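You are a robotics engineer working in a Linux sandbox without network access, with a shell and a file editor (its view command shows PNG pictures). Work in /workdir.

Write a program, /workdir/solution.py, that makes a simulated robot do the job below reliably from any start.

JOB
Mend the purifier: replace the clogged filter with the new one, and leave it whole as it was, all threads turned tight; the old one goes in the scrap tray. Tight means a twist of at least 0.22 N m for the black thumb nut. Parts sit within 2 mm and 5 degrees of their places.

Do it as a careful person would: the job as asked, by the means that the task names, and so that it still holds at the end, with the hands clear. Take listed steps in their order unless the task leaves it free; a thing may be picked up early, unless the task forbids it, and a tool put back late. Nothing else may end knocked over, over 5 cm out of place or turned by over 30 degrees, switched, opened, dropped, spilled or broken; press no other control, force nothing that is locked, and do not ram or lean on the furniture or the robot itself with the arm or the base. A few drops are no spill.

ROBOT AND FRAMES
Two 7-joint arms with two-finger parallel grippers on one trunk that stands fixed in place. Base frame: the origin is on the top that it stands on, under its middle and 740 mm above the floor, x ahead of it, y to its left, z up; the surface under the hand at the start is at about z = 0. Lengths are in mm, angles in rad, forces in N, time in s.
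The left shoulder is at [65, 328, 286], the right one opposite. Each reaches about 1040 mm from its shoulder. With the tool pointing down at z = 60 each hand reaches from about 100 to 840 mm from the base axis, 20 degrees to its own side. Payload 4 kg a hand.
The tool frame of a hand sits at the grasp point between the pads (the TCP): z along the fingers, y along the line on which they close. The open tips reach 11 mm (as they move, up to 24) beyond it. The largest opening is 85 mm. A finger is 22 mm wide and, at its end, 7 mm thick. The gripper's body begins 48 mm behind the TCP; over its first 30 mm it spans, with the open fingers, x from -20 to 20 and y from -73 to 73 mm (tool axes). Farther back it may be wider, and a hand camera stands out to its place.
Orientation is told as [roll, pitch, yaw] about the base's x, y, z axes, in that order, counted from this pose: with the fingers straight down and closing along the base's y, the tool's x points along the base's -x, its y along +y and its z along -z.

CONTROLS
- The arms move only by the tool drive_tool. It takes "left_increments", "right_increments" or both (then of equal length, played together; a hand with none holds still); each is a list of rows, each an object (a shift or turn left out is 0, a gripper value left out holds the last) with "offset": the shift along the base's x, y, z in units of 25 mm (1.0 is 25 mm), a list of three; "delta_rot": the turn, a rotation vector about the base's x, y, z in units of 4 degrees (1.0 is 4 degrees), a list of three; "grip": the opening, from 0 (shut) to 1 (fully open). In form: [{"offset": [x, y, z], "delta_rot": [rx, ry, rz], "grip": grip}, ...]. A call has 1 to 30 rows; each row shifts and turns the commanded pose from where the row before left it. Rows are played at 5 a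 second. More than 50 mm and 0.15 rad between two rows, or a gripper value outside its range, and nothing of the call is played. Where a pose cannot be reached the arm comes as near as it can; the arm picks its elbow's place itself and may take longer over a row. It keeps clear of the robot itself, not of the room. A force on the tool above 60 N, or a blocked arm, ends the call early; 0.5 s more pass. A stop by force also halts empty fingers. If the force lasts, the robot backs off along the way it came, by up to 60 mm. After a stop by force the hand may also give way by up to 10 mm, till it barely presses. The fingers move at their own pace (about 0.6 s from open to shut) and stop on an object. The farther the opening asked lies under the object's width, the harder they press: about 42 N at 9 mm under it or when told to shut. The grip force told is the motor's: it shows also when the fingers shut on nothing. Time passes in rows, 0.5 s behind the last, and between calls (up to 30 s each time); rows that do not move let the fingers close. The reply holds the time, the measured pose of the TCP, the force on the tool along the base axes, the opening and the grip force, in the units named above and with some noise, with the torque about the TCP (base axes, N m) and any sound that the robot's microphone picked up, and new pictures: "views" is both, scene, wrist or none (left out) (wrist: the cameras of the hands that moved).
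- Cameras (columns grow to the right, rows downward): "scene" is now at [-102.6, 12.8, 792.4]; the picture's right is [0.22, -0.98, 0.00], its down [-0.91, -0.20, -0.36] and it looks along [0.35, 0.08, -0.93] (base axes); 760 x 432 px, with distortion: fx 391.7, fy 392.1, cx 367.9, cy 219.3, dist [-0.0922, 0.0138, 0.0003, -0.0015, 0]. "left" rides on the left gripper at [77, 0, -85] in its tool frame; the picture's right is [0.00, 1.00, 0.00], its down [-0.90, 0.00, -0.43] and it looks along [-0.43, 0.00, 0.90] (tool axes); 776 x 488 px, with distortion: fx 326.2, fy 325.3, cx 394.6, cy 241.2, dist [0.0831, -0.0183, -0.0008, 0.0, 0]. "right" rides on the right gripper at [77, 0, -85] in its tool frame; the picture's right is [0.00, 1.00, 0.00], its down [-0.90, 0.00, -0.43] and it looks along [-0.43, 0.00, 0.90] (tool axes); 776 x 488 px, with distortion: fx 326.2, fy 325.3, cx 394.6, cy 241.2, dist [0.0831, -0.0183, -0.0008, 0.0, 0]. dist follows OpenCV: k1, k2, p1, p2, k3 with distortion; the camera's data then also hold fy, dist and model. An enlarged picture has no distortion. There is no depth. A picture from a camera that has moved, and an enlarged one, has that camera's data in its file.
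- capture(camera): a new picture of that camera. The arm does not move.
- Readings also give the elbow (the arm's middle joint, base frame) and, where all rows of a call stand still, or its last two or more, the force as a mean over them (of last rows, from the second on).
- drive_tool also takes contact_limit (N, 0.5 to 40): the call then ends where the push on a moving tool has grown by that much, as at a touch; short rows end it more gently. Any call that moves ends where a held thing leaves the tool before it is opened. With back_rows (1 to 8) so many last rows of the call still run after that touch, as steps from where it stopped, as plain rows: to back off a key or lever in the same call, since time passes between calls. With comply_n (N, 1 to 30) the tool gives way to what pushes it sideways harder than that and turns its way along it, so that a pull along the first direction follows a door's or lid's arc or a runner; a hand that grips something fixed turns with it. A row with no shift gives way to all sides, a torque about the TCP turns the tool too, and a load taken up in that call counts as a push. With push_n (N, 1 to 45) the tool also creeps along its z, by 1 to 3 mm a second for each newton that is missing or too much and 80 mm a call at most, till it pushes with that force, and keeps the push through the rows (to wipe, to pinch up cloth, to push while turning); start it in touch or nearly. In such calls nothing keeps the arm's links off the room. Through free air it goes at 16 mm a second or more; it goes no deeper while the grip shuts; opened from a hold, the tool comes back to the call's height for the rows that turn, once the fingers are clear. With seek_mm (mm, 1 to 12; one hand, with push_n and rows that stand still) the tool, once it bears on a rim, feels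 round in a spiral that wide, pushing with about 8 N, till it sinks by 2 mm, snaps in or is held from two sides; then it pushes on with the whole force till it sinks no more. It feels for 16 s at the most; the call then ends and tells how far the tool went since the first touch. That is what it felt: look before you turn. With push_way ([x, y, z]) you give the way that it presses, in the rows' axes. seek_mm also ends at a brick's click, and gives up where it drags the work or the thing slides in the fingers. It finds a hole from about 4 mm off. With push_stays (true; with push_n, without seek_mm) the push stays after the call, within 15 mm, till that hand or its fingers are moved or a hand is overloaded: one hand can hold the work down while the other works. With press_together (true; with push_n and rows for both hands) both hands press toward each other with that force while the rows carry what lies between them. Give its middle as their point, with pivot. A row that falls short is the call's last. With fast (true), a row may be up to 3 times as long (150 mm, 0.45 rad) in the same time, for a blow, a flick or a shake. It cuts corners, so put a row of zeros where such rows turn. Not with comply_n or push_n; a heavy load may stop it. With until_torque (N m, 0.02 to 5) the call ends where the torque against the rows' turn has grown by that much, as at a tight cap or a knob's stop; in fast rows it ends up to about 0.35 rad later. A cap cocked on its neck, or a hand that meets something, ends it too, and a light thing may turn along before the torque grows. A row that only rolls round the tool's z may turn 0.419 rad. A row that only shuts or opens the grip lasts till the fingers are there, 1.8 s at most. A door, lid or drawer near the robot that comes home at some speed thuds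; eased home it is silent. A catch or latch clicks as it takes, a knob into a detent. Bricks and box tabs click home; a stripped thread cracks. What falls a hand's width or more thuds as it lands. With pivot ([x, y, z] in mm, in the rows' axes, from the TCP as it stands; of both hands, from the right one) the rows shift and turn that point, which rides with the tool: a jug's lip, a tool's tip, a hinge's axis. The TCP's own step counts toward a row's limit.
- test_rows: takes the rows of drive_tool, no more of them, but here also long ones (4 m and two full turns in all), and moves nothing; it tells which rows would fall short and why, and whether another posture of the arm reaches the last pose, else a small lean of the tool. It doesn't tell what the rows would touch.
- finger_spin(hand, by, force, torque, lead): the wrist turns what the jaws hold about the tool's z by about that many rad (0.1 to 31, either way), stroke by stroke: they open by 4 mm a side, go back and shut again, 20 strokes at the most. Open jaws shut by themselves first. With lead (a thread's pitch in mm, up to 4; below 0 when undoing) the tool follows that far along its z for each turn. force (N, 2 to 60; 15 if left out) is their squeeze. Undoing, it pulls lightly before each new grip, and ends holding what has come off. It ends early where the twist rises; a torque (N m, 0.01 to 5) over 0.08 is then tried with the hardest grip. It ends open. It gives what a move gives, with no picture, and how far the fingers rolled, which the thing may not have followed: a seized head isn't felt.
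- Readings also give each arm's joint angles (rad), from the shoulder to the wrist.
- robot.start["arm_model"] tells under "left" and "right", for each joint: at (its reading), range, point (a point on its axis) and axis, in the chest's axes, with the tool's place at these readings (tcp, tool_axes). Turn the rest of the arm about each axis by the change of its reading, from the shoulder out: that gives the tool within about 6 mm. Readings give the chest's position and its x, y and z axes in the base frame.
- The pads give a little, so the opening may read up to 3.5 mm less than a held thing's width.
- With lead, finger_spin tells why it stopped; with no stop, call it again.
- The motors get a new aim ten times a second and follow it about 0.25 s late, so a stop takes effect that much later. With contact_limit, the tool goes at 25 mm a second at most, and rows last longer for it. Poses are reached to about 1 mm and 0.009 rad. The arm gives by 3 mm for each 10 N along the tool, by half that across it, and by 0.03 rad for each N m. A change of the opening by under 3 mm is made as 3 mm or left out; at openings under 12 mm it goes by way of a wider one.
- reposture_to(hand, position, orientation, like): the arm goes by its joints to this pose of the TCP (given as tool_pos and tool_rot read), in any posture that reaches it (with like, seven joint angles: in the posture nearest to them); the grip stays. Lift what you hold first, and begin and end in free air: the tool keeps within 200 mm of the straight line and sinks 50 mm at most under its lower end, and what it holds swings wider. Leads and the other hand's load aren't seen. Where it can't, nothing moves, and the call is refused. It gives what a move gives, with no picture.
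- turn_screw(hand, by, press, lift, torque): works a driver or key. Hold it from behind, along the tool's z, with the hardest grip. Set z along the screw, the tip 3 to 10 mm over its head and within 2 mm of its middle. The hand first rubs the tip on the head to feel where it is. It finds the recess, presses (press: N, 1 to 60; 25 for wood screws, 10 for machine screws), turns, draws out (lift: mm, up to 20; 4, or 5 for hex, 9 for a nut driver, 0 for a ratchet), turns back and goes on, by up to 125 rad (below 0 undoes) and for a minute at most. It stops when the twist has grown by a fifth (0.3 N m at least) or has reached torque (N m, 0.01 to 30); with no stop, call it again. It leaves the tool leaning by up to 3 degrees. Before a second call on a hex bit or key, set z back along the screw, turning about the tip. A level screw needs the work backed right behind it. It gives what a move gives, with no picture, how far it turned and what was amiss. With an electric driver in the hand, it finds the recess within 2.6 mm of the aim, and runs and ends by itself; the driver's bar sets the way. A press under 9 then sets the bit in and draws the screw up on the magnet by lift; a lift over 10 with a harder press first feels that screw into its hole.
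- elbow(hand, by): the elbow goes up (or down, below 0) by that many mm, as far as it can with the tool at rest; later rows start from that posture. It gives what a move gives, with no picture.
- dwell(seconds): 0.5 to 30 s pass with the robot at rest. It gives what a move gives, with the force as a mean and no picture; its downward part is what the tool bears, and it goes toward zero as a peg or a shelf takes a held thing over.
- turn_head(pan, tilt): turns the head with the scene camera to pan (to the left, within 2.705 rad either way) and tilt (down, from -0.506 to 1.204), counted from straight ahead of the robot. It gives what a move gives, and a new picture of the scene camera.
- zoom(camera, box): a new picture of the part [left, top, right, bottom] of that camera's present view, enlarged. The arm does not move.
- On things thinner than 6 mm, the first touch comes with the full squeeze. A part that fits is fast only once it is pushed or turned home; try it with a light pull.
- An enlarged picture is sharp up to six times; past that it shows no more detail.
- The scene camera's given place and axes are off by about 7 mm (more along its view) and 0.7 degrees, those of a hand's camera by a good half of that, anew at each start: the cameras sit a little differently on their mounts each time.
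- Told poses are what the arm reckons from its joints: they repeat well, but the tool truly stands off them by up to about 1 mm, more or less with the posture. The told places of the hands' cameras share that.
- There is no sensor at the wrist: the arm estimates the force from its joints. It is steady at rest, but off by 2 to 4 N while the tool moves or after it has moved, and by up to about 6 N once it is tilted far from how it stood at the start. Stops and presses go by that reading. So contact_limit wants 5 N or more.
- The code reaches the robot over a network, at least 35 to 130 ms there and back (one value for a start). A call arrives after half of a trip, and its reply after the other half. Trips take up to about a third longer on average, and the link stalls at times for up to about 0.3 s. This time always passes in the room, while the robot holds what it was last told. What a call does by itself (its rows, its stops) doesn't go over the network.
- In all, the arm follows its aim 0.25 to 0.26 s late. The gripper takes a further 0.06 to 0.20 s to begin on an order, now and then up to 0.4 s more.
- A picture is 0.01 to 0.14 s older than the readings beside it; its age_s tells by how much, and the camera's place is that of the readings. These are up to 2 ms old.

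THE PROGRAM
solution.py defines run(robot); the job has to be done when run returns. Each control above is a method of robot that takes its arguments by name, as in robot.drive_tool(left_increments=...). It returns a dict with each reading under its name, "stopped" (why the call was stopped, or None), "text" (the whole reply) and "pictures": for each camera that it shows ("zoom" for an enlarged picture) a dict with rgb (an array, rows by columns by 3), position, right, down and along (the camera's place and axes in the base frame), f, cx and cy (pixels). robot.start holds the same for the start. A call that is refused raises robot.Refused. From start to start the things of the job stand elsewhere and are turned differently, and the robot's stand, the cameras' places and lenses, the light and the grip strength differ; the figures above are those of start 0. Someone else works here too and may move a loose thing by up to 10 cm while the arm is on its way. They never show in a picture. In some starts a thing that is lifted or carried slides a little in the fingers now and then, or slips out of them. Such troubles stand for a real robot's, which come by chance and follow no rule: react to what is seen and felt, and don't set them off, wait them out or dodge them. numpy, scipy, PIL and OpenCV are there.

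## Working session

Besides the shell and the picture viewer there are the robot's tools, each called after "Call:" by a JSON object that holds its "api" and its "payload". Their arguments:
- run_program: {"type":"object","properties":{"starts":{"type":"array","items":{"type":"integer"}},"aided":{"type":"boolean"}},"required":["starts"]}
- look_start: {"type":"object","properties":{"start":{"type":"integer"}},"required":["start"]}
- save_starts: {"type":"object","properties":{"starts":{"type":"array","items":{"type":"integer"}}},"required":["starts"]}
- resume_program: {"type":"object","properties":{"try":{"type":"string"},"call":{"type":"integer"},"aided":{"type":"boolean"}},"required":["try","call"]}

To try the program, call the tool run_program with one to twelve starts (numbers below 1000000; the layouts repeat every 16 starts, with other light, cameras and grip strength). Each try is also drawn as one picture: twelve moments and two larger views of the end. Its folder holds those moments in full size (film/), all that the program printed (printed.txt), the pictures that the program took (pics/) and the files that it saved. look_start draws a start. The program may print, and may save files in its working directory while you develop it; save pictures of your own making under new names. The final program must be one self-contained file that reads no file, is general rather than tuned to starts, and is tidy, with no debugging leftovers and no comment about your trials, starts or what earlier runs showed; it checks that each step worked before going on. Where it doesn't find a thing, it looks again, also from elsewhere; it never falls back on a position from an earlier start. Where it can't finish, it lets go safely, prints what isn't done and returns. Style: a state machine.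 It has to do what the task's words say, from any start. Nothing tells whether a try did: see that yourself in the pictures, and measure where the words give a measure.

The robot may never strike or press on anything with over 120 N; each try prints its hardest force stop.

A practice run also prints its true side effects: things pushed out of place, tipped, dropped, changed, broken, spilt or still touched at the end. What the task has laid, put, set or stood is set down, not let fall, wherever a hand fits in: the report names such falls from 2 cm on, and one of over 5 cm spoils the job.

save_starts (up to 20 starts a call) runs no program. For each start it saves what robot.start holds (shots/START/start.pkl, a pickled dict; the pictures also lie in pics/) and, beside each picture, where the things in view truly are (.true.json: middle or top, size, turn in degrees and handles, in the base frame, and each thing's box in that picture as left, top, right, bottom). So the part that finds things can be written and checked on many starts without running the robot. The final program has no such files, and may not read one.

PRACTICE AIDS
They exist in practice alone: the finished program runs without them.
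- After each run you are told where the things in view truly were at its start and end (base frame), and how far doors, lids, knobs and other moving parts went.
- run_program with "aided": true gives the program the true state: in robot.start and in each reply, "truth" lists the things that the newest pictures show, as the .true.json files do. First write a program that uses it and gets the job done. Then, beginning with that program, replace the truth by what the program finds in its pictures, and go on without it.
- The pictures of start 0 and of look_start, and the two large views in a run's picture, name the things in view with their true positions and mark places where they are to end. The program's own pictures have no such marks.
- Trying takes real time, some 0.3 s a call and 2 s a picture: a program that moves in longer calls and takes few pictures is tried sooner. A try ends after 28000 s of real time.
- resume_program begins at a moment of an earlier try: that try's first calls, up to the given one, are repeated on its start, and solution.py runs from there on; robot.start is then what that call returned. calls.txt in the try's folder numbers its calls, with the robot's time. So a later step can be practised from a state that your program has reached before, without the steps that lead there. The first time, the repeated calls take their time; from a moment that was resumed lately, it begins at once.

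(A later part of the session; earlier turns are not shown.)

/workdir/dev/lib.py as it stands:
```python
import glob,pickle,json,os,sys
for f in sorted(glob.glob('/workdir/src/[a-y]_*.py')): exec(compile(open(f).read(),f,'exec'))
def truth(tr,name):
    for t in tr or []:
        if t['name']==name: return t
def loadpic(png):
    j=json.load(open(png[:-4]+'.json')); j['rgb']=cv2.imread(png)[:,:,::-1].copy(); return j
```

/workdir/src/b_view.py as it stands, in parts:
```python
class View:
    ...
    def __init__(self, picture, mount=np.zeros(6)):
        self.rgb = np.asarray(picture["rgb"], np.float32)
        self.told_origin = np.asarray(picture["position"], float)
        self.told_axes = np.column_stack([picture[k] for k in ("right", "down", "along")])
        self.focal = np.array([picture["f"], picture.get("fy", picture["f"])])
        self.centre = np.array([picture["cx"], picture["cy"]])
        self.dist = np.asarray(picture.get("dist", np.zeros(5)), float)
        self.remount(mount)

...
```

```bash
cd /workdir && cat > src/b_things.py <<'EOF'


# ---------------------------------------------------------------- the things of the job

def turned(points, yaw):
    """Points turned about the vertical axis."""
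    c, s = math.cos(yaw), math.sin(yaw)
    return points @ np.array([[c, s, 0.0], [-s, c, 0.0], [0.0, 0.0, 1.0]])


def spokes(angles):
    return np.stack([np.cos(angles), np.sin(angles), np.zeros(len(angles))], -1)


def slab_distance(offsets, yaw, half, corner):
    """Signed distance, seen from above, to a rectangle with round corners."""
    local = np.abs(turned(offsets, -yaw)[..., :2]) - (np.asarray(half) - corner)
    return np.linalg.norm(np.maximum(local, 0), axis=-1) + np.minimum(local.max(-1), 0) - corner


@dataclass(frozen=True)
class Slab:
    """A coloured thing whose outline is a rectangle with round corners."""
    name: str
    half: tuple
    corner: float
    height: float       # of the outline
    tint: tuple         # weights of red, green and blue that set it off from the table
    covered: float      # radius of the middle that other parts may cover

    def outline(self, position, yaw, eye):
        """Points of the outline, their outward normals, and which of them the eye sees well."""
        inner = np.array([*self.half, 0.0]) - [self.corner, self.corner, 0.0]
        points, normals = [], []
        for side in range(4):
            arc = spokes((side + np.linspace(0, 1, 8)) * math.pi / 2)
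            here, there = np.sign(arc[3]) * inner, np.sign(turned(arc[3], math.pi / 2)) * inner
            line = np.linspace(here, there, 22)[1:-1]
            normals += [arc, np.tile(arc[-1], (len(line), 1))]
            points += [here + self.corner * arc, line + self.corner * arc[-1]]
        normals = turned(np.vstack(normals), yaw)
        points = turned(np.vstack(points), yaw) + position + self.height * UP
        return points, normals, np.ones(len(points), bool)


@dataclass(frozen=True)
class Part:
    """A round part that sits on the purifier's rod."""
    name: str
    radius: float
    height: float
    rings: tuple        # (radius, height) of its circular edges
    seat: float         # height of its underside on the purifier
    hold: float         # height of the grasp point over its underside
    opening: float      # of the fingers round it
    tint = None

    @property
    def half(self):
        return self.radius, self.radius

    @property
    def corner(self):
        return self.radius

    def outline(self, position, yaw, eye):
        """Points of the rings, their outward normals, and which of them the eye sees well."""
        points, normals, seen = [], [], []
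        for radius, height in self.rings:
            out = spokes(np.linspace(0, 2 * math.pi, 24 if radius < 8 else 48, endpoint=False))
            ring = position + height * UP + radius * out
            points.append(ring)
            normals.append(out)
            seen.append((height > self.height / 2) | (np.sum((eye - ring) * out, 1) > 0))
        return np.vstack(points), np.vstack(normals), np.concatenate(seen)


HOUSING = Slab("purifier housing", (62.7, 62.7), 16.3, 32.0, (-1.0, 0.0, 1.0), 42.0)
TRAY = Slab("scrap tray", (75.0, 60.0), 10.0, 34.0, (1.0, -1.0, 0.0), 0.0)
NUT = Part("thumb nut", 17.5, 18.0, ((17.25, 17.0), (17.25, 1.0)), 90.0, 26.5, 56.0)
GUARD = Part("filter guard", 35.0, 56.0, ((34.8, 43.2), (20.7, 55.7), (4.3, 56.0)), 34.0, 32.0, 85.0)
OLD_FILTER = Part("clogged filter", 28.0, 40.0, ((28.0, 40.0), (10.8, 40.0)), 34.0, 32.0, 78.0)
NEW_FILTER = Part("new filter", 28.0, 40.0, ((28.0, 40.0), (10.8, 40.0)), 34.0, 32.0, 78.0)
ROD_TOP = 102.0
TRAY_FLOOR = 4.0
THREAD_PITCH = 1.25


@dataclass
class Place:
    """Where a thing stands: the middle of its underside and its turn."""
    position: np.ndarray
    yaw: float = 0.0
    support: float = 0.0    # share of its edges that the picture bears out
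EOF
rm src/b_view.py; cat > src/c_vision.py <<'EOF'


# ---------------------------------------------------------------- seeing

class View:
    """A picture, scaled so that the grey table is about 1, with the place of its camera."""

    def __init__(self, picture, mount=np.zeros(6)):
        rgb = np.asarray(picture["rgb"], np.float32)
        some = rgb[::4, ::4].reshape(-1, 3)
        top = some.max(1)
        grey = some[(top > 45) & (some.min(1) > 0.72 * top)]
        self.rgb = rgb / (np.median(grey, 0) if len(grey) > 200 else np.float32(120))
        self.hidden = np.zeros(rgb.shape[:2], np.uint8)
        self.told_origin = np.asarray(picture["position"], float)
        self.told_axes = np.column_stack([picture[k] for k in ("right", "down", "along")])
        self.focal = np.array([picture["f"], picture.get("fy", picture["f"])])
        self.centre = np.array([picture["cx"], picture["cy"]])
        self.dist = np.asarray(picture.get("dist", np.zeros(5)), float)
        self.remount(mount)

    def remount(self, mount):
        """Correct the camera's told place by a shift and a turn in its own axes."""
        self.origin = self.told_origin + self.told_axes @ mount[:3]
        self.axes = self.told_axes @ Rotation.from_rotvec(mount[3:]).as_matrix()

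    def project(self, points):
        """Pixels of points; those out of the lens's field land outside the picture."""
        local = (points - self.origin) @ self.axes
        depth = np.maximum(local[..., 2], 1e-6)
        x, y = np.clip(local[..., 0] / depth, -1.6, 1.6), np.clip(local[..., 1] / depth, -1.2, 1.2)
        k1, k2, p1, p2, k3 = self.dist
        r2 = x * x + y * y
        gain = 1 + r2 * (k1 + r2 * (k2 + r2 * k3))
        u = x * gain + 2 * p1 * x * y + p2 * (r2 + 2 * x * x)
        v = y * gain + 2 * p2 * x * y + p1 * (r2 + 2 * y * y)
        return np.where(local[..., 2:] > 1.0, np.stack([u, v], -1) * self.focal + self.centre, -1000.0)

    def hide(self, points):
        """Leave out of account what lies behind the convex body with these corners."""
        cv2.fillConvexPoly(self.hidden, cv2.convexHull(self.project(points).astype(np.int32)), 1)

    def sample(self, pixels):
        """Colours at a two-dimensional array of pixels, and which of them are in plain sight."""
        pixels = pixels.astype(np.float32)
        colours = cv2.remap(self.rgb, pixels, None, cv2.INTER_LINEAR, borderMode=cv2.BORDER_REPLICATE)
        return colours, cv2.remap(self.hidden, pixels, None, cv2.INTER_NEAREST, borderValue=1) == 0


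def level_grid(centre, reach, step):
    """Points of a level square round the centre; rows run along x and columns along y."""
    ticks = np.arange(-math.ceil(reach / step), math.ceil(reach / step) + 1) * step
    return np.stack(np.meshgrid(ticks, ticks, [0.0], indexing="ij"), -1)[:, :, 0] + centre


def correlate(image, kernel):
    return cv2.filter2D(image.astype(np.float32), -1, kernel.astype(np.float32),
                        borderType=cv2.BORDER_CONSTANT)


def peaks(score, least, most):
    """Indices of the highest local maxima."""
    found = np.argwhere((score == ndimage.maximum_filter(score, 9)) & (score > least))
    return sorted(map(tuple, found), key=lambda index: -score[index])[:most]


def guess_slab(view, slab, centre, reach):
    """Rough places at which the picture shows a patch of the slab's colour and shape."""
    step = 3.0
    grid = level_grid(centre, reach + 100, step)
    colours, visible = view.sample(view.project(grid + slab.height * UP))
    brightest = colours.max(-1)
    visible &= brightest > 0.25
    likeness = np.clip((colours @ slab.tint / (brightest + 0.1) - 0.08) / 0.2, 0, 1)
    likeness = np.where(visible, likeness - 0.35, 0.0)
    window = level_grid(np.zeros(3), 115, step)
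    yaws = np.arange(0, math.pi / (2 if slab.half[0] == slab.half[1] else 1), math.radians(6))
    scores = []
    for yaw in yaws:
        distance = slab_distance(window, yaw, slab.half, slab.corner)
        inside = (distance < 0) & (np.linalg.norm(window, axis=-1) >= slab.covered)
        margin = (distance > 0) & (distance < 14)
        scores.append(correlate(likeness, inside / inside.sum() - margin / margin.sum()))
    best, which = np.max(scores, 0), np.argmax(scores, 0)
    return [Place(grid[index], yaws[which[index]]) for index in peaks(best, 0.25, 5)]


def guess_part(view, part, centre, reach):
    """Rough places at which the picture shows the part's rings."""
    step = 1.25
    grid = level_grid(centre, reach + 45, step)
    window = level_grid(np.zeros(3), part.radius + 4, step)
    distance = np.linalg.norm(window, axis=-1)
    doubled = 2 * np.arctan2(window[..., 1], window[..., 0])
    score = 0.0
    for radius, height in part.rings:
        colours, visible = view.sample(view.project(grid + height * UP))
        along_x, along_y = np.gradient(cv2.GaussianBlur(np.sqrt(colours), (0, 0), 1.0), step, axis=(0, 1))
        xx, yy, xy = (along_x ** 2).mean(-1), (along_y ** 2).mean(-1), (along_x * along_y).mean(-1)
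        weight = visible / (xx + yy + 0.008 ** 2)
        ring = np.exp(-0.5 * ((distance - radius) / step) ** 2)
        ring /= ring.sum() * len(part.rings)
        score = (score + correlate((xx - yy) * weight, ring * np.cos(doubled))
                 + correlate(2 * xy * weight, ring * np.sin(doubled)))
    return [Place(grid[index]) for index in peaks(score, 0.2, 8)]


def match_edges(view, thing, position, yaw, reach):
    """For each point of the outline, the picture's edge within `reach` pixels across it.

    Gives the edges' pixels, the directions across them, which were found and which were in sight.
    """
    points, normals, seen = thing.outline(position, yaw, view.origin)
    pixels = view.project(points)
    along = view.project(points + 0.3 * np.cross(UP, normals)) - pixels
    along /= np.linalg.norm(along, axis=1, keepdims=True) + 1e-9
    across = np.stack([along[:, 1], -along[:, 0]], 1)
    across *= np.sign(np.sum(across * (view.project(points + 0.3 * normals) - pixels), 1))[:, None]
    steps = np.arange(-reach - 2, reach + 2.1, 0.5)
    lines = pixels[:, None] + across[:, None] * steps[:, None]
    samples = [view.sample(lines + along[:, None] * side) for side in (-1.5, 0.0, 1.5)]
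    colours, visible = np.mean([s[0] for s in samples], 0), samples[1][1]
    if thing.tint:
        slope, faintest = -ndimage.gaussian_filter1d(colours @ thing.tint, 1.6, axis=1, order=1), 0.015
    else:
        change = ndimage.gaussian_filter1d(np.sqrt(colours), 1.6, axis=1, order=1)
        slope, faintest = np.sqrt((change ** 2).mean(-1)), 0.003
    before, here, after = slope[:, 3:-5], slope[:, 4:-4], slope[:, 5:-3]
    merit = np.where((here > before) & (here >= after), here, 0.0) * np.exp(-(steps[4:-4] / reach) ** 2)
    rows, best = np.arange(len(points)), merit.argmax(1)
    before, here, after = before[rows, best], here[rows, best], after[rows, best]
    between = np.clip(0.5 * (before - after) / np.minimum(before - 2 * here + after, -1e-9), -1, 1)
    seen &= visible[:, len(steps) // 2 - 4:len(steps) // 2 + 5].all(1)
    found = seen & (merit[rows, best] > 0) & (here > faintest)
    return pixels + across * (steps[best + 4] + 0.5 * between)[:, None], across, found, seen


def edge_misses(view, thing, position, yaw, edges):
    """How many pixels each point of the outline lies off its matched edge."""
    targets, across, found, _ = edges
    pixels = view.project(thing.outline(position, yaw, view.origin)[0])
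    return np.sum((pixels - targets) * across, 1) * found


def fit(view, thing, start, doubt=(5.0, 5.0, 0.01), reaches=(6, 4, 2.5)):
    """The place near `start` at which the thing's outline lies best on the picture's edges."""
    origin = np.append(start.position, start.yaw)
    scale = np.append(doubt, 0.2)
    state = origin
    for reach in reaches:
        edges = match_edges(view, thing, state[:3], state[3], reach)
        state = least_squares(
            lambda s: np.append(edge_misses(view, thing, s[:3], s[3], edges), (s - origin) / scale),
            state, x_scale=scale, loss="cauchy", f_scale=max(0.5, reach / 4), max_nfev=15).x
    edges = match_edges(view, thing, state[:3], state[3], 2.5)
    _, _, found, seen = edges
    close = found & (np.abs(edge_misses(view, thing, state[:3], state[3], edges)) < 1.0)
    return Place(state[:3], state[3], close.sum() / max(seen.sum(), 0.5 * len(seen)))


def colour_round(view, place, radius, height):
    """The middling colour on a level circle about a place."""
    circle = place.position + height * UP + radius * spokes(np.linspace(0, 2 * math.pi, 60))
    colours, visible = view.sample(view.project(circle[None]))
    return np.median(colours[visible] if visible.any() else colours[0], 0)
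EOF
cat > /tmp/t4.py <<'EOF'
exec(open('/workdir/dev/lib.py').read())
import time
np.set_printoptions(precision=1,suppress=True,linewidth=170)
for st in range(32):
    s=pickle.load(open(f'shots/{st}/start.pkl','rb')); tr=json.load(open(f'shots/{st}/pics/000_scene.true.json'))['things']
    v=View(s['pictures']['scene']); t0=time.time(); line=f'{st:2d}'
    for th,name in ((HOUSING,'blue purifier housing'),(TRAY,'scrap tray'),(NEW_FILTER,'new filter')):
        t=np.array(truth(tr,name)['centre'][:2])
        G=(guess_slab if th.tint else guess_part)(v,th,np.array([150.,0,0]),380)
        F=[fit(v,th,g,(5,5,10)) for g in G]
        ok=[i for i,f in enumerate(F) if np.linalg.norm(f.position[:2]-t)<40]
        def d(f):
            if th is HOUSING: return '%.2f/%.2f'%(f.support,colour_round(v,f,53,32)[2]/colour_round(v,f,92,0)[2])
            if th is TRAY: return '%.2f'%f.support
            return '%.2f/%.1f/%.1f'%(f.support,colour_round(v,f,19,40).min()/colour_round(v,f,48,0).mean(),colour_round(v,f,19,40).min()/colour_round(v,f,6,40).mean())
        oth=sorted([f for i,f in enumerate(F) if i not in ok],key=lambda f:-f.support)[:2]
        line+=' | '+(f'{ok[0]} {F[ok[0]].position-[*t,0]} {d(F[ok[0]])}' if ok else 'MISS')+' x '+' '.join(d(f) for f in oth)
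    print(line,'%.1fs'%(time.time()-t0))
EOF
python /tmp/t4.py
```

```text
 0 | 0 [ -2.6   4.5 -17.9] 1.00/0.88 x 0.45/0.63 0.38/0.56 | 0 [-14.2  10.5   5.5] 0.92 x  | 0 [-7.7  1.4 -7.7] 1.00/1.6/2.5 x 0.74/0.9/4.3 0.70/0.9/1.8 1.0s
 1 | 0 [ 18.8  -6.6 -16.6] 1.00/0.85 x 0.49/0.61 0.38/0.53 | 0 [15.8 -4.4 -9. ] 0.86 x  | 0 [ 18.8  -7.4 -11.4] 1.00/1.6/3.2 x 0.70/1.2/3.7 0.69/0.9/4.3 0.9s
 2 | 2 [ 5.4 10.2 11.8] 1.00/0.82 x 0.71/0.65 0.71/0.65 | 0 [-1.9 13.  27.5] 0.93 x  | 0 [ 6.1 10.5 13.3] 1.00/1.5/2.4 x 0.89/1.2/3.3 0.67/0.9/4.4 0.9s
 3 | 0 [ -0.7   6.6 -17. ] 1.00/0.89 x 0.51/0.47 0.46/0.54 | 0 [-10.3  10.5  -0.1] 0.83 x  | 0 [-1.8  5.  -6.3] 1.00/1.6/2.8 x 0.81/1.5/3.4 0.64/1.1/1.5 1.0s
 4 | 0 [  1.5   5.5 -15.8] 0.97/0.91 x 0.71/0.59 0.38/0.54 | 0 [-2.4  5.4 -7.9] 0.87 x  | 0 [-1.4  2.9 -6.4] 1.00/1.5/2.4 x 0.99/1.3/3.3 0.69/1.3/1.4 0.8sTraceback (most recent call last):
  File "/tmp/t4.py", line 8, in <module>
    t=np.array(truth(tr,name)['centre'][:2])
               ~~~~~~~~~~~~~~^^^^^^^^^^
TypeError: 'NoneType' object is not subscriptable
```

```bash
cd /workdir && sed -i "s/t=np.array(truth(tr,name)\['centre'\]\[:2\])/t=np.array((truth(tr,name) or {'centre':[80,-170]})['centre'][:2])/; s/range(32)/range(5,32)/; s#'%.2f/%.1f/%.1f'%(f.support,#'%.2f/%.2f/%.1f/%.1f'%(f.support,np.ptp(colour_round(v,f,42,20))/colour_round(v,f,42,20).max(),#" /tmp/t4.py && python /tmp/t4.py
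```

```text
 5 | 0 [1.4 4.8 4.4] 0.95/0.94 x 0.81/0.57 0.81/0.56 | 0 [-13.4   4.9  20.5] 1.00 x 0.71 | 0 [-0.1  4.9  3. ] 1.00/0.01/1.5/2.8 x 1.00/0.44/1.2/3.1 0.70/0.06/0.9/4.2 0.9s
 6 | 0 [4.8 5.1 1.3] 0.99/0.84 x 0.75/0.46 0.75/0.46 | 0 [ 2.8  6.9 12.1] 1.00 x  | 0 [ 4.9  3.6 -1. ] 1.00/0.01/1.6/3.3 x 0.97/0.46/1.3/3.5 0.74/0.21/0.8/0.9 0.8s
 7 | 0 [ 11.4  -4.4 -12.5] 1.00/0.87 x 0.73/0.46 0.72/0.46 | 0 [ 6.6 -2.1 -4.1] 0.89 x  | 0 [11.1 -5.  -8.1] 1.00/0.02/1.5/3.0 x 0.99/0.45/1.2/3.1 0.72/0.58/0.9/1.8 0.8s
 8 | 0 [ 15.4   2.4 -16.5] 1.00/0.93 x 0.47/0.48 0.40/0.50 | 0 [ 9.5  5.1 -2.9] 0.91 x  | 0 [10.3 -1.5 -3.9] 1.00/0.01/1.5/2.2 x 0.71/0.06/1.0/4.2 0.70/0.54/0.8/1.4 0.8s
 9 | 0 [ 4.  -8.7 -0.1] 1.00/0.86 x 0.75/0.56 0.75/0.55 | 0 [ 1.8 -7.   8.1] 0.87 x  | 0 [ 4.5 -8.7 -0.2] 1.00/0.01/1.5/2.8 x 0.98/0.46/1.3/3.3 0.75/0.07/1.0/4.2 0.8s
10 | 0 [-0.4  7.6 -4.8] 0.99/1.08 x 0.38/0.66 0.34/1.09 | MISS x 1.00 | 0 [-2.7  8.9 -1.9] 0.97/0.00/1.4/5.3 x 0.80/0.20/0.8/0.9 0.72/0.21/1.1/5.3 0.8s
11 | 2 [ 0.5 -3.2  4.1] 1.00/0.95 x 0.71/0.57 0.71/0.57 | 2 [-11.4   0.2  24.7] 0.82 x 0.67 0.64 | 0 [ 1.1 -2.2  2.5] 1.00/0.02/1.5/2.9 x 0.84/0.46/1.2/3.7 0.69/0.61/0.9/1.9 0.9s
12 | 0 [-6.3  5.9  6.9] 1.00/0.93 x 0.47/0.45 0.47/0.45 | 0 [-9.1  7.7  9.6] 0.85 x  | 0 [-3.5  7.   3.4] 1.00/0.02/1.5/2.6 x 0.79/0.47/1.4/3.5 0.76/0.07/1.0/4.3 0.9s
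13 | 0 [ 7.  -6.4  5.9] 1.00/1.03 x 0.16/0.95 | MISS x 1.00 | 0 [ 8.2 -4.1 18.1] 0.70/0.00/1.3/4.0 x 0.68/0.34/0.7/1.0 0.67/0.11/1.0/3.6 0.7s
14 | 0 [ 4.3  1.9 -0.8] 1.00/1.00 x 0.45/0.85 0.44/0.83 | MISS x 0.96 | 0 [ 2.4  2.5 -1.9] 1.00/0.02/1.6/4.2 x 0.67/0.31/0.8/1.0 0.58/0.17/1.1/2.1 0.8s
15 | 0 [ 8.9 -0.9 -7.9] 1.00/0.93 x 0.65/0.46 0.37/0.52 | 0 [ 6.2 -1.3 -1.5] 0.83 x  | 0 [ 6.8 -2.5 -1.5] 1.00/0.02/1.6/2.5 x 0.90/0.45/1.1/3.2 0.71/0.42/1.1/1.6 0.7s
16 | 0 [12.2 -6.1 -4.7] 0.96/0.91 x 0.52/0.55 0.47/0.66 | 0 [-4.2 -0.3 20.1] 0.89 x  | 0 [12.2 -7.9 -0.6] 1.00/0.02/1.6/2.7 x 0.72/0.52/0.8/1.6 0.70/0.04/1.0/4.3 0.8s
17 | 0 [-7.9  6.1  2. ] 1.00/0.83 x 0.47/0.59 0.38/0.47 | MISS x 0.88 | 0 [-5.6  7.5  4.1] 1.00/0.00/1.6/2.8 x 0.69/0.45/1.2/3.6 0.67/0.53/0.8/1.4 0.8s
18 | 0 [-2.2  5.7 -2.1] 1.00/0.86 x 0.81/0.62 0.81/0.62 | 0 [-9.8  7.1 14.3] 0.98 x  | 0 [-1.8  5.2  1.5] 1.00/0.02/1.5/2.7 x 1.00/0.45/1.2/3.2 0.70/0.53/0.8/1.6 0.7s
19 | 0 [18.   4.5 -4.8] 1.00/0.92 x 0.70/0.47 0.68/0.47 | 2 [ 7.5 10.4 19.1] 0.78 x 0.62 0.62 | 0 [16.2  3.  -1.4] 1.00/0.01/1.6/3.2 x 0.92/0.44/1.3/3.1 0.72/0.03/1.0/4.1 0.8s
20 | 0 [-12.8   7.7   5. ] 1.00/0.89 x 0.81/0.57 0.81/0.57 | 0 [-15.7   8.3  12.8] 0.88 x 0.65 | 0 [-14.3   6.5   7.5] 1.00/0.00/1.6/2.8 x 1.00/0.45/1.2/3.1 0.67/0.15/0.7/0.7 0.8s
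21 | 0 [-8.  -7.5 -9.7] 1.00/0.94 x 0.75/0.60 0.75/0.60 | 0 [-25.3  -4.6   7. ] 1.00 x  | 0 [-10.1  -8.8  -3.4] 1.00/0.00/1.5/2.4 x 0.95/0.43/1.4/3.7 0.70/0.13/0.9/0.7 0.7s
22 | 0 [ 2.7 -5.8  9.2] 1.00/0.85 x 0.75/0.46 0.75/0.46 | 0 [-1.  -3.1 24.4] 0.98 x  | 0 [ 2.7 -6.6  6.1] 1.00/0.01/1.6/3.1 x 0.88/0.47/1.3/3.6 0.70/0.60/0.9/1.9 0.8s
23 | 0 [-7.5  4.1 -8.7] 1.00/0.88 x 0.56/0.50 0.56/0.50 | 0 [-10.9   5.8   0.7] 0.90 x  | 0 [-8.3  2.4 -2.1] 1.00/0.01/1.5/2.9 x 0.86/0.45/1.2/3.2 0.67/0.54/0.9/1.8 0.8s
24 | 0 [  6.6 -10.5  14.3] 1.00/0.93 x 0.43/0.60 0.38/0.48 | 0 [-0.7 -7.8 25.8] 0.89 x 0.62 | 0 [  9.4 -11.3  11.9] 1.00/0.02/1.5/2.3 x 0.72/0.04/0.7/0.7 0.65/0.58/0.9/1.6 0.8s
25 | 0 [-13.1  -5.5  -4.5] 1.00/0.86 x 0.70/0.64 0.34/0.57 | 0 [-16.2  -4.4   5.8] 0.88 x  | 0 [-13.9  -5.9  -1.3] 1.00/0.01/1.6/2.9 x 0.82/0.46/1.3/3.5 0.71/0.05/0.8/1.1 0.7s
26 | 0 [ 4.4 11.9 -3. ] 0.88/1.22 x 0.38/1.03 0.33/0.51 | MISS x 1.00 | 0 [ 7.3 12.2 -5. ] 1.00/0.02/1.5/5.8 x 0.79/0.20/1.2/5.2 0.73/0.41/0.8/1.0 0.8s
27 | 0 [-1.3  5.3 -0.1] 1.00/0.90 x 0.79/0.55 0.79/0.55 | 0 [-11.1   8.5  18.4] 0.82 x 0.63 | 0 [-1.9  4.9  2.9] 1.00/0.02/1.6/2.8 x 0.94/0.45/1.1/3.2 0.67/0.51/0.8/1.6 0.8s
28 | 0 [  9.6 -10.3  -7.2] 1.00/0.93 x 0.51/0.45 0.46/0.44 | 0 [ 6.7 -8.  -0.1] 0.87 x  | 0 [  7.8 -12.8  -1.3] 1.00/0.02/1.5/2.7 x 0.75/0.05/1.0/4.2 0.73/0.48/1.3/3.3 0.8s
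29 | 0 [ 6.   5.8 11.4] 1.00/0.99 x  | MISS x 1.00 | 0 [8.3 4.7 3.9] 1.00/0.02/1.3/3.4 x 0.70/0.22/1.1/2.8 0.66/0.26/0.8/1.0 0.6s
30 | 0 [14.9  5.  -7.9] 0.91/0.99 x 0.28/0.57 0.26/0.73 | MISS x 0.99 | 0 [11.2  8.5 -2.8] 1.00/0.00/1.4/4.4 x 0.64/0.34/0.9/1.1 0.62/0.01/0.6/0.7 0.7s
31 | 0 [10.8  6.9 -7.6] 1.00/0.93 x 0.57/0.45 0.34/0.50 | 0 [ 6.9  6.8 -0.7] 0.80 x  | 0 [8.  4.4 0.4] 1.00/0.01/1.5/2.5 x 0.77/0.11/0.9/0.7 0.74/0.44/1.2/3.5 0.7s
```

```bash
cd /workdir && cat > /tmp/t5.py <<'EOF'
exec(open('/workdir/dev/lib.py').read())
np.set_printoptions(precision=1,suppress=True,linewidth=170)
ims=[]
def draw(v,th,f,im):
    P,N,s=th.outline(f.position,f.yaw,v.origin)
    for u in v.project(P)[s]: cv2.circle(im,(int(u[0]*16),int(u[1]*16)),12,(0,255,0),-1,cv2.LINE_AA,4)
for st in (0,6,12,13):
    x0=np.load(f'/tmp/cal{st}.npy'); m=x0[:6].copy()
    D=[d for d in pickle.load(open(f'runs/016_start{st}/data.pkl','rb')) if d['tag'] in('over',)]
    v=View(D[0]['pic'],m); v.origin[2]-=2
    g=guess_slab(v,TRAY,np.array([150.,0,0]),300)[0]
    best=[]
    for hx in(74,75,76,77,78):
      for hy in(59,60,61,62,63):
        for c in(6,9,12,15):
            T=Slab('t',(hx,hy),c,34.,(1,-1,0),0); f=fit(v,T,g); best.append((round(f.support,2),hx,hy,c,f.position))
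    best.sort(key=lambda b:-b[0]); print(st,best[:4])
    im=D[0]['pic']['rgb'][:,:,::-1].copy(); draw(v,TRAY,fit(v,TRAY,g),im); ims.append(im)
cv2.imwrite('/tmp/m.png',np.vstack([np.hstack(ims[:2]),np.hstack(ims[2:])]))
EOF
python /tmp/t5.py
```

```text
0 [(np.float64(1.0), 75, 60, 9, array([ 224.9, -160.1,    0. ])), (np.float64(0.98), 75, 61, 12, array([ 224.8, -160.2,    0. ])), (np.float64(0.97), 76, 60, 12, array([ 224.7, -159.7,   -0. ])), (np.float64(0.96), 75, 60, 12, array([ 224.9, -160.1,    0. ]))]
6 [(np.float64(1.0), 75, 60, 9, array([  82. , -165.7,    0. ])), (np.float64(1.0), 75, 61, 12, array([  82. , -165.9,    0. ])), (np.float64(1.0), 76, 61, 15, array([  82. , -165.7,   -0. ])), (np.float64(0.99), 76, 60, 12, array([  82. , -165.6,   -0. ]))]
12 [(np.float64(0.99), 76, 60, 12, array([ 126.4, -170.8,   -0. ])), (np.float64(0.99), 76, 61, 15, array([ 126.2, -170.7,   -0. ])), (np.float64(0.98), 75, 60, 9, array([ 126.4, -170.9,    0. ])), (np.float64(0.96), 75, 60, 12, array([ 126.4, -170.8,    0. ]))]
13 [(np.float64(0.8), 75, 61, 12, array([ 94.5, 134.8,   0. ])), (np.float64(0.8), 76, 60, 12, array([ 94.1, 134.6,  -0. ])), (np.float64(0.8), 76, 61, 12, array([ 94.6, 134.5,  -0. ])), (np.float64(0.8), 76, 61, 15, array([ 94.6, 134.5,  -0. ]))]
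```

View /tmp/m.png

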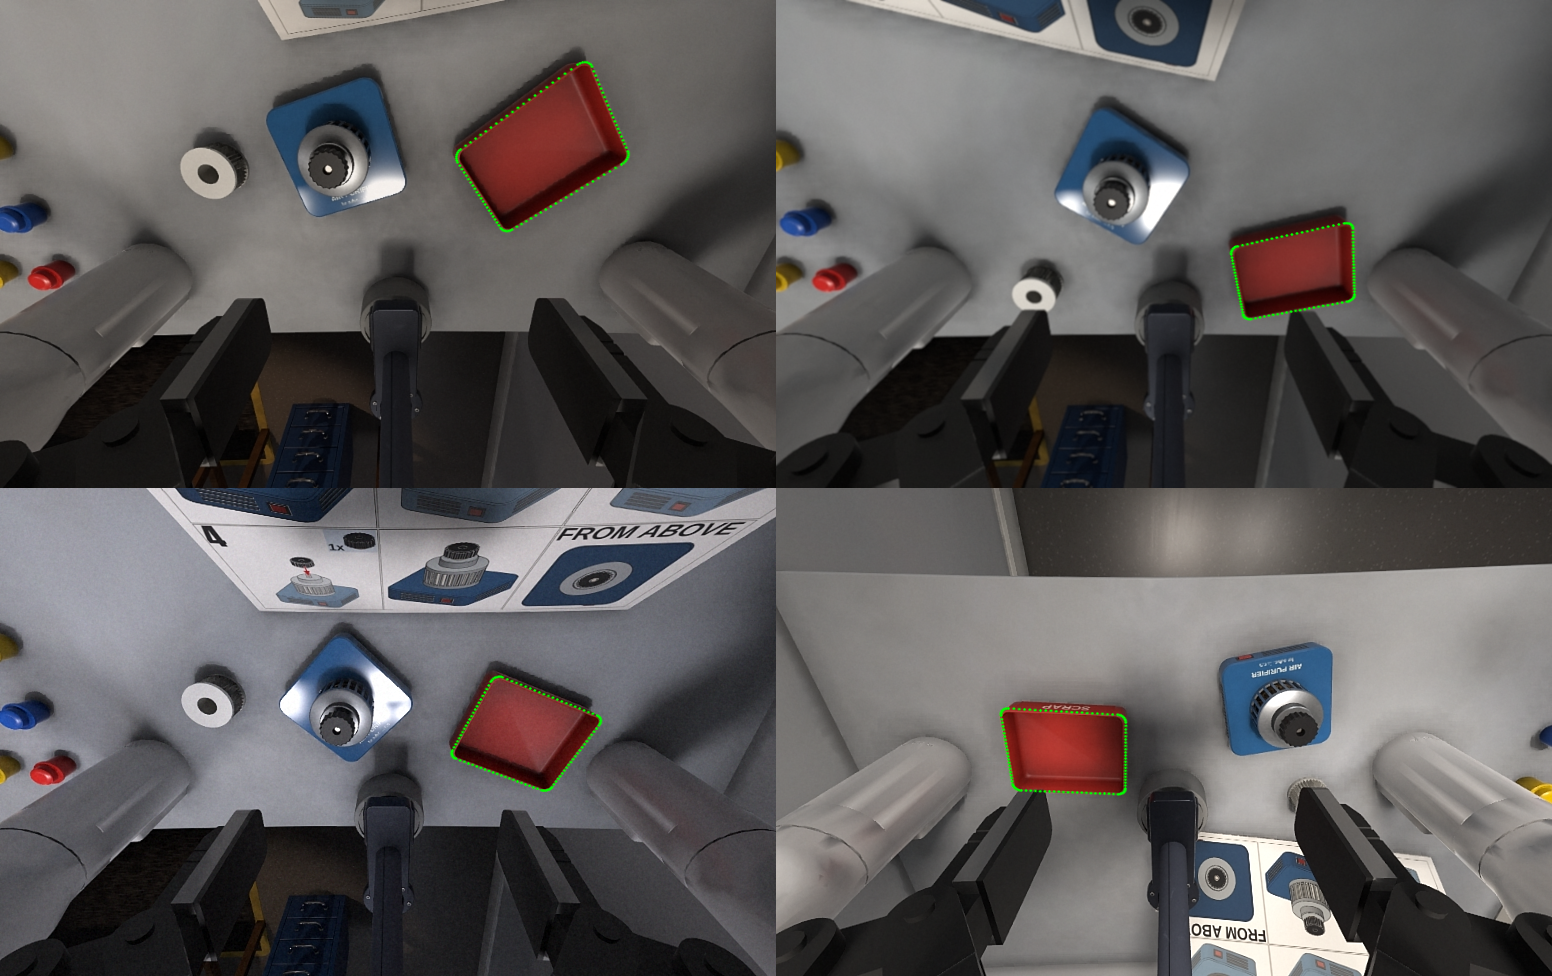

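```bash
cd /workdir; grep -h -A2 "^SPIN" runs/00[3-6]_start0/printed.txt | sed 's/F \[.*q \[/q [/' | cut -c1-520 | head -40; grep -h "^W " runs/012_start6/*.txt runs/012_start14/*.txt | cut -c1-330 | head -8
```

```text
SPIN {'by': -1.0, 'force': 40, 'lead': -1.25}
t 12.2 right [230.5, 61.0, 116.6] [0.0, 0.002, 1.0] q [0.707, 0.625, -0.67, 1.836, 0.501, 0.859, 2.52] stop None
    ['fingers rolled: -0.995', 'strokes: 1']
--
SPIN {'by': -6.28, 'force': 20, 'lead': -1.25}
t 49.3 right [230.0, 61.9, 118.0] [-0.01, 0.002, 0.998] q [0.6, 0.702, -0.88, 1.827, 0.672, 0.946, 2.358] stop None
    ['fingers rolled: -6.283', 'strokes: 3']
--
SPIN {'by': -6.28, 'force': 20, 'lead': -1.25}
t 86.4 right [230.1, 61.8, 118.7] [0.0, -0.005, 0.997] q [0.546, 0.738, -0.969, 1.833, 0.737, 0.972, 2.302] stop None
    ['fingers rolled: -6.283', 'strokes: 3']
--
SPIN {'by': -25, 'force': 20, 'lead': -1.25}
t 156.3 right [230.2, 61.3, 122.9] [0.011, -0.007, 1.688] q [0.443, 0.871, -1.206, 1.822, 0.901, 1.122, 2.855] stop None
    ['fingers rolled: -13.265', 'strokes: 5']
--
SPIN {'by': -25, 'force': 20, 'lead': -1.25}
t 223.4 right [230.6, 61.1, 131.4] [0.002, -0.001, 1.681] q [0.442, 0.866, -1.229, 1.813, 0.901, 1.154, 2.843] stop it has come off its thread and is still held
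    ['fingers rolled: -12.566', 'strokes: 5', 'stopped: it has come off its thread and is still held']
--
SPIN {'by': 25, 'force': 20, 'lead': 1.25, 'torque': 0.3}
t 387.4 right [230.1, 61.0, 121.4] [0.009, 0.002, 0.867] q [1.573, 0.557, 0.611, 1.868, -0.428, 0.848, -3.018] stop None
    ['fingers rolled: 17.977', 'strokes: 6']
--
SPIN {'by': 25, 'force': 20, 'lead': 1.25, 'torque': 0.3}
t 447.3 right [229.9, 62.6, 120.2] [-0.012, -0.002, 0.869] q [1.593, 0.564, 0.618, 1.864, -0.41, 0.845, -3.044] stop None
    ['fingers rolled: 12.566', 'strokes: 5']
--
SPIN {'by': 25, 'force': 20, 'lead': 1.25, 'torque': 0.3}
t 499.0 right [228.6, 61.9, 118.7] [0.011, 0.004, -2.466] q [1.037, 0.525, -0.188, 1.845, 0.148, 0.789, -0.63] stop the twist at the wrist rose to the torque asked for
    ['fingers rolled: 7.418', 'strokes: 5', 'stopped: the twist at the wrist rose to the torque asked for']
W (0, 'right hand would fall short: row 1, 2 (row 1: joint 6, 7 at its end (1 is at the shoulder); short by 2.0 mm and 0.175 rad; another posture of the arm reaches the last pose)')
W (1, 'right hand would fall short: row 1, 2, 3 (row 1: joint 6, 7 at its end (1 is at the shoulder); short by 1.0 mm and 0.698 rad; another posture of the arm reaches the last pose)')
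W (2, 'right hand would fall short: row 2 (row 2: the arm would meet the other arm; short by 12.0 mm and 0.0 rad; another posture of the arm reaches the last pose)')
W (3, 'right hand would fall short: row 2, 3 (row 2: the arm would meet the other arm; short by 19.0 mm and 0.0 rad; no clear posture reaches the last pose from here; it does with the tool turned by [0.192, 0.192, 0.0] rad about the base axes)')
W (4, 'right hand would fall short: row 3 (row 3: joint 4 at its end (1 is at the shoulder); short by 109.0 mm and 0.0 rad; no clear posture reaches the last pose from here; it does with the tool turned by [-0.262, 0.0, 0.0] rad about the base axes)')
W (5, 'right hand would fall short: row 3 (row 3: joint 4 at its end (1 is at the shoulder); short by 109.0 mm and 0.0 rad; no clear posture reaches the last pose from here; it does with the tool turned by [-0.227, -0.14, 0.0] rad about the base axes)')
W (6, 'right hand would fall short: row 1, 3 (row 1: joint 6, 7 at its end (1 is at the shoulder); short by 2.0 mm and 0.175 rad; no clear posture reaches the last pose from here; it does with the tool turned by [-0.227, -0.14, 0.0] rad about the base axes)')
W (7, 'right hand would fall short: row 1, 2, 3 (row 1: joint 6, 7 at its end (1 is at the shoulder); short by 1.0 mm and 0.698 rad; no clear posture reaches the last pose from here; it does with the tool turned by [-0.244, -0.07, 0.0] rad about the base axes)')
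```

```bash
cd /workdir && sed -i 's/(75.0, 60.0), 10.0, 34.0/(75.0, 60.0), 9.0, 34.0/' src/b_things.py && cat >> src/c_vision.py <<'EOF'


def looks_like(view, thing, place):
    """Whether the colours at a fitted place are the thing's own, not a look-alike's."""
    if thing is TRAY:
        return True
    if thing is HOUSING:    # its printed likenesses are dark on white paper
        return colour_round(view, place, 53, 32)[2] > 0.72 * colour_round(view, place, 92, 0)[2]
    face = colour_round(view, place, 0.6 * thing.rings[0][0], thing.height)
    around = colour_round(view, place, thing.radius + 14, thing.height / 2)
    if place.position[2] < TRAY_FLOOR / 2 and around[2] > 1.4 * around[0]:
        return False
    if thing is OLD_FILTER:
        return face[0] > 1.3 * face[2]
    if np.ptp(face) > 0.25 * face.max() + 0.05:
        return False
    if thing is NUT:
        flank = colour_round(view, place, 0.85 * thing.radius, thing.height / 2)
        return min(face.mean(), flank.mean()) < 0.65 * max(around.max(), 0.6)
    if thing is NEW_FILTER:
        return face.min() > max(0.9, 1.4 * colour_round(view, place, 6, thing.height).mean())
    return face.mean() > 0.4


def find(view, thing, centre, reach, height_doubt=0.01):
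    """The best place of the thing within reach of the centre and at its height, or None."""
    guesses = (guess_slab if thing.tint else guess_part)(view, thing, centre, reach)
    places = [fit(view, thing, guess, (5.0, 5.0, height_doubt)) for guess in guesses]
    places = [p for p in places if p.support >= 0.6 and looks_like(view, thing, p)]
    return max(places, key=lambda p: p.support - np.linalg.norm(p.position - centre) / 2000, default=None)


def calibrate(views, places):
    """A hand camera's mount error and the housing's place, from views of it from several sides.

    Also gives the worst view's typical miss in pixels.
    """
    edges = [match_edges(view, HOUSING, p.position, p.yaw, 2.5) for view, p in zip(views, places)]
    state = np.concatenate([np.zeros(6), places[0].position[:2], [places[0].yaw]])
    scale = np.array([6.0, 6.0, 6.0, 0.012, 0.012, 0.012, 5.0, 5.0, 0.05])

    def misses(state):
        for view in views:
            view.remount(state[:6])
        return [edge_misses(view, HOUSING, np.append(state[6:8], 0.0), state[8], matched)
                for view, matched in zip(views, edges)]

    for softness in (5.0, 1.0, 0.4):
        state = least_squares(lambda s: np.concatenate([*misses(s), s[:6] / scale[:6]]), state,
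                              x_scale=scale, loss="cauchy", f_scale=softness, max_nfev=30).x
    worst = max(np.percentile(np.abs(miss), 70) for miss in misses(state))
    return state[:6], Place(np.append(state[6:8], 0.0), state[8], 1.0), worst
EOF
cat > src/d_room.py <<'EOF'


# ---------------------------------------------------------------- the room

def tool_axes(poses):
    """Tool axes of poses, each given as [x, y, z, yaw, lean about the closing axis]."""
    poses = np.asarray(poses)
    matrices = Rotation.from_euler("yz", poses.reshape(-1, 5)[:, [4, 3]]).as_matrix()
    return (matrices @ TOOL_DOWN).reshape(*poses.shape[:-1], 3, 3)


class Room:
    """Where the table is bare, and what the hand has to keep clear of."""

    STEP = 4.0
    REACH = 480.0
    CENTRE = np.array([150.0, 0.0, 0.0])
    CLUTTER_FOOT, CLUTTER_SLOPE, CLUTTER_TOP = 50.0, 3.5, 280.0
    HAND = np.array([   # balls that cover the hand and wrist: x, y, z in the tool's axes, radius
        [0, 44, 5, 13], [0, -44, 5, 13], [0, 52, -25, 16], [0, -52, -25, 16],
        [0, 55, -60, 20], [0, -55, -60, 20], [78, 0, -95, 30], [0, 0, -90, 44],
        [0, 0, -140, 46], [0, 0, -195, 48], [0, 0, -250, 48], [0, 0, -310, 52]], float)

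    def __init__(self, view, places, posts):
        """`places` tells where the job's things are; `posts` are the robot's own upright parts."""
        self.places, self.posts = places, posts
        self.grid = level_grid(self.CENTRE, self.REACH, self.STEP)
        for thing, place in places.items():
            rim = thing.outline(place.position, place.yaw, view.origin)[0] * [1, 1, 0]
            rim += 0.2 * (rim - place.position * [1, 1, 0])
            view.hide(np.vstack([rim, rim + (thing.height + 10) * UP]))
        view.hide(places[HOUSING].position + 110 * UP + 30 * spokes(np.arange(12) * math.pi / 6))
        pixels = view.project(self.grid)
        samples = [view.sample(view.project(self.grid + [dx, dy, 0]))[0] for dx in (-1, 1) for dy in (-1, 1)]
        colours = cv2.GaussianBlur(np.mean(samples, 0), (0, 0), 0.7)
        known = cv2.remap(view.hidden, pixels.astype(np.float32), None, cv2.INTER_NEAREST) > 0
        light = colours.mean(-1)
        change = np.hypot(*np.gradient(np.log(light + 0.05), self.STEP))
        plain = view.sample(pixels)[1] & (change < 0.011) & (np.ptp(colours, axis=-1) < 0.18 * light)
        labels, _ = ndimage.label(ndimage.binary_opening(plain, iterations=2))
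        beside = labels[ndimage.binary_dilation(known, iterations=4) & (labels > 0)]
        counts = np.bincount(beside, minlength=1)
        table = np.isin(labels, np.flatnonzero(counts > 0.15 * counts.max())) & (labels > 0)
        level = np.median(light[table]) if table.any() else 1.0
        bare = self.opened(self.closed(table | known, 10), 10)
        tall = self.opened(self.closed(~bare & (light > 0.6 * level), 30), 30) & ~bare
        self.bare_depth = self.depth(bare)
        self.clutter_distance = self.depth(~tall) - self.depth(tall)

    def depth(self, mask):
        """How far each cell lies inside the mask."""
        return ndimage.distance_transform_edt(mask) * self.STEP

    def opened(self, mask, radius):
        return self.depth(self.depth(mask) <= radius) <= radius

    def closed(self, mask, radius):
        return ~self.opened(~mask, radius)

    def at(self, field, points):
        cells = (points[..., :2] - self.grid[0, 0, :2]) / self.STEP
        return ndimage.map_coordinates(field, np.moveaxis(cells, -1, 0), order=1, mode="nearest")

    def blocks(self):
        """Upright blocks as (thing, place, half sizes, corner radius, top)."""
        for thing, place in self.places.items():
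            yield thing, place, thing.half, thing.corner, place.position[2] + thing.height + 2
        yield HOUSING, self.places[HOUSING], (6.0, 6.0), 6.0, ROD_TOP

    def clearance(self, poses, worked_on=()):
        """The least gap between the hand at each pose and anything but the things worked on."""
        balls = poses[..., None, :3] + np.einsum("...ij,bj->...bi", tool_axes(poses), self.HAND[:, :3])
        height = balls[..., 2]
        over_slope = np.maximum(height - self.CLUTTER_FOOT, 0) / self.CLUTTER_SLOPE
        gaps = [np.maximum(self.at(self.clutter_distance, balls) + over_slope, height - self.CLUTTER_TOP)]
        for foot, radius, top in self.posts:
            aside = np.linalg.norm(balls[..., :2] - foot[:2], axis=-1) - radius
            gaps.append(np.maximum(aside, np.maximum(height - top, foot[2] - height)))
        for thing, place, half, corner, top in self.blocks():
            if thing not in worked_on:
                aside = slab_distance(balls - place.position, place.yaw, half, corner)
                gaps.append(np.hypot(np.maximum(aside, 0), np.maximum(height - top, 0)))
        return (np.min(gaps, 0) - self.HAND[:, 3]).min(-1)

    def parking_spots(self, part):
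        """Bare spots for a part, roomy ones near the purifier first."""
        points = self.grid[::3, ::3].reshape(-1, 3)
        free = [self.at(self.bare_depth, points) - 10, self.at(self.clutter_distance, points) - 35]
        free += [np.linalg.norm(points - foot, axis=1) - radius - 30 for foot, radius, _ in self.posts]
        free += [slab_distance(points - place.position, place.yaw, half, corner)
                 for thing, place, half, corner, _ in self.blocks() if thing is not part]
        free = np.min(free, 0) - part.radius
        way = np.linalg.norm(points - self.places[HOUSING].position, axis=1)
        merit = np.where((free > 12) & (way < 330), np.minimum(free, 55) - 0.12 * way, -np.inf)
        while merit.max() > -np.inf:
            spot = points[merit.argmax()]
            yield spot
            merit[np.linalg.norm(points - spot, axis=1) < 45] = -np.inf
EOF
cat > /tmp/t6.py <<'EOF'
exec(open('/workdir/dev/lib.py').read())
ims=[]
pics=[pickle.load(open(f'runs/016_start{st}/data.pkl','rb'))[0]['pic'] for st in (0,6,12,13)]+[pickle.load(open(f'shots/{st}/start.pkl','rb'))['pictures']['scene'] for st in (1,3,4,5,8,10,11,14,15,18,26,30)]
for p in pics:
    v=View(p); pl={t:find(v,t,Room.CENTRE,380,8) for t in (HOUSING,TRAY,NEW_FILTER)}
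    for q in pl.values(): q.position=v.origin+(q.position-v.origin)*v.origin[2]/(v.origin[2]-q.position[2])
    posts=[(np.array([0,0,0.]),46,900),(np.array([60,330,0.]),48,900),(np.array([60,-330,0.]),48,900)]
    r=Room(v,pl,posts); im=np.clip(v.sample(v.project(r.grid))[0][:,:,::-1]*130,0,255).astype(np.uint8).copy()
    im[r.bare_depth>0,1]=np.minimum(im[r.bare_depth>0,1]+40.,255); im[r.clutter_distance<0,2]=np.minimum(im[r.clutter_distance<0,2]+70.,255)
    for k,s in enumerate(itertools.islice(r.parking_spots(GUARD),3)):
        c=((s-r.grid[0,0])/4)[[1,0]].astype(int); cv2.circle(im,tuple(map(int,c)),9-3*k,(255,255,0),1)
    ims.append(cv2.resize(im[::-1,::-1][20:200],None,fx=2,fy=2))
cv2.imwrite('/tmp/m.png',np.vstack([np.hstack(ims[i:i+4]) for i in range(0,16,4)]))
EOF
python /tmp/t6.py
```

```text
(no output)
```

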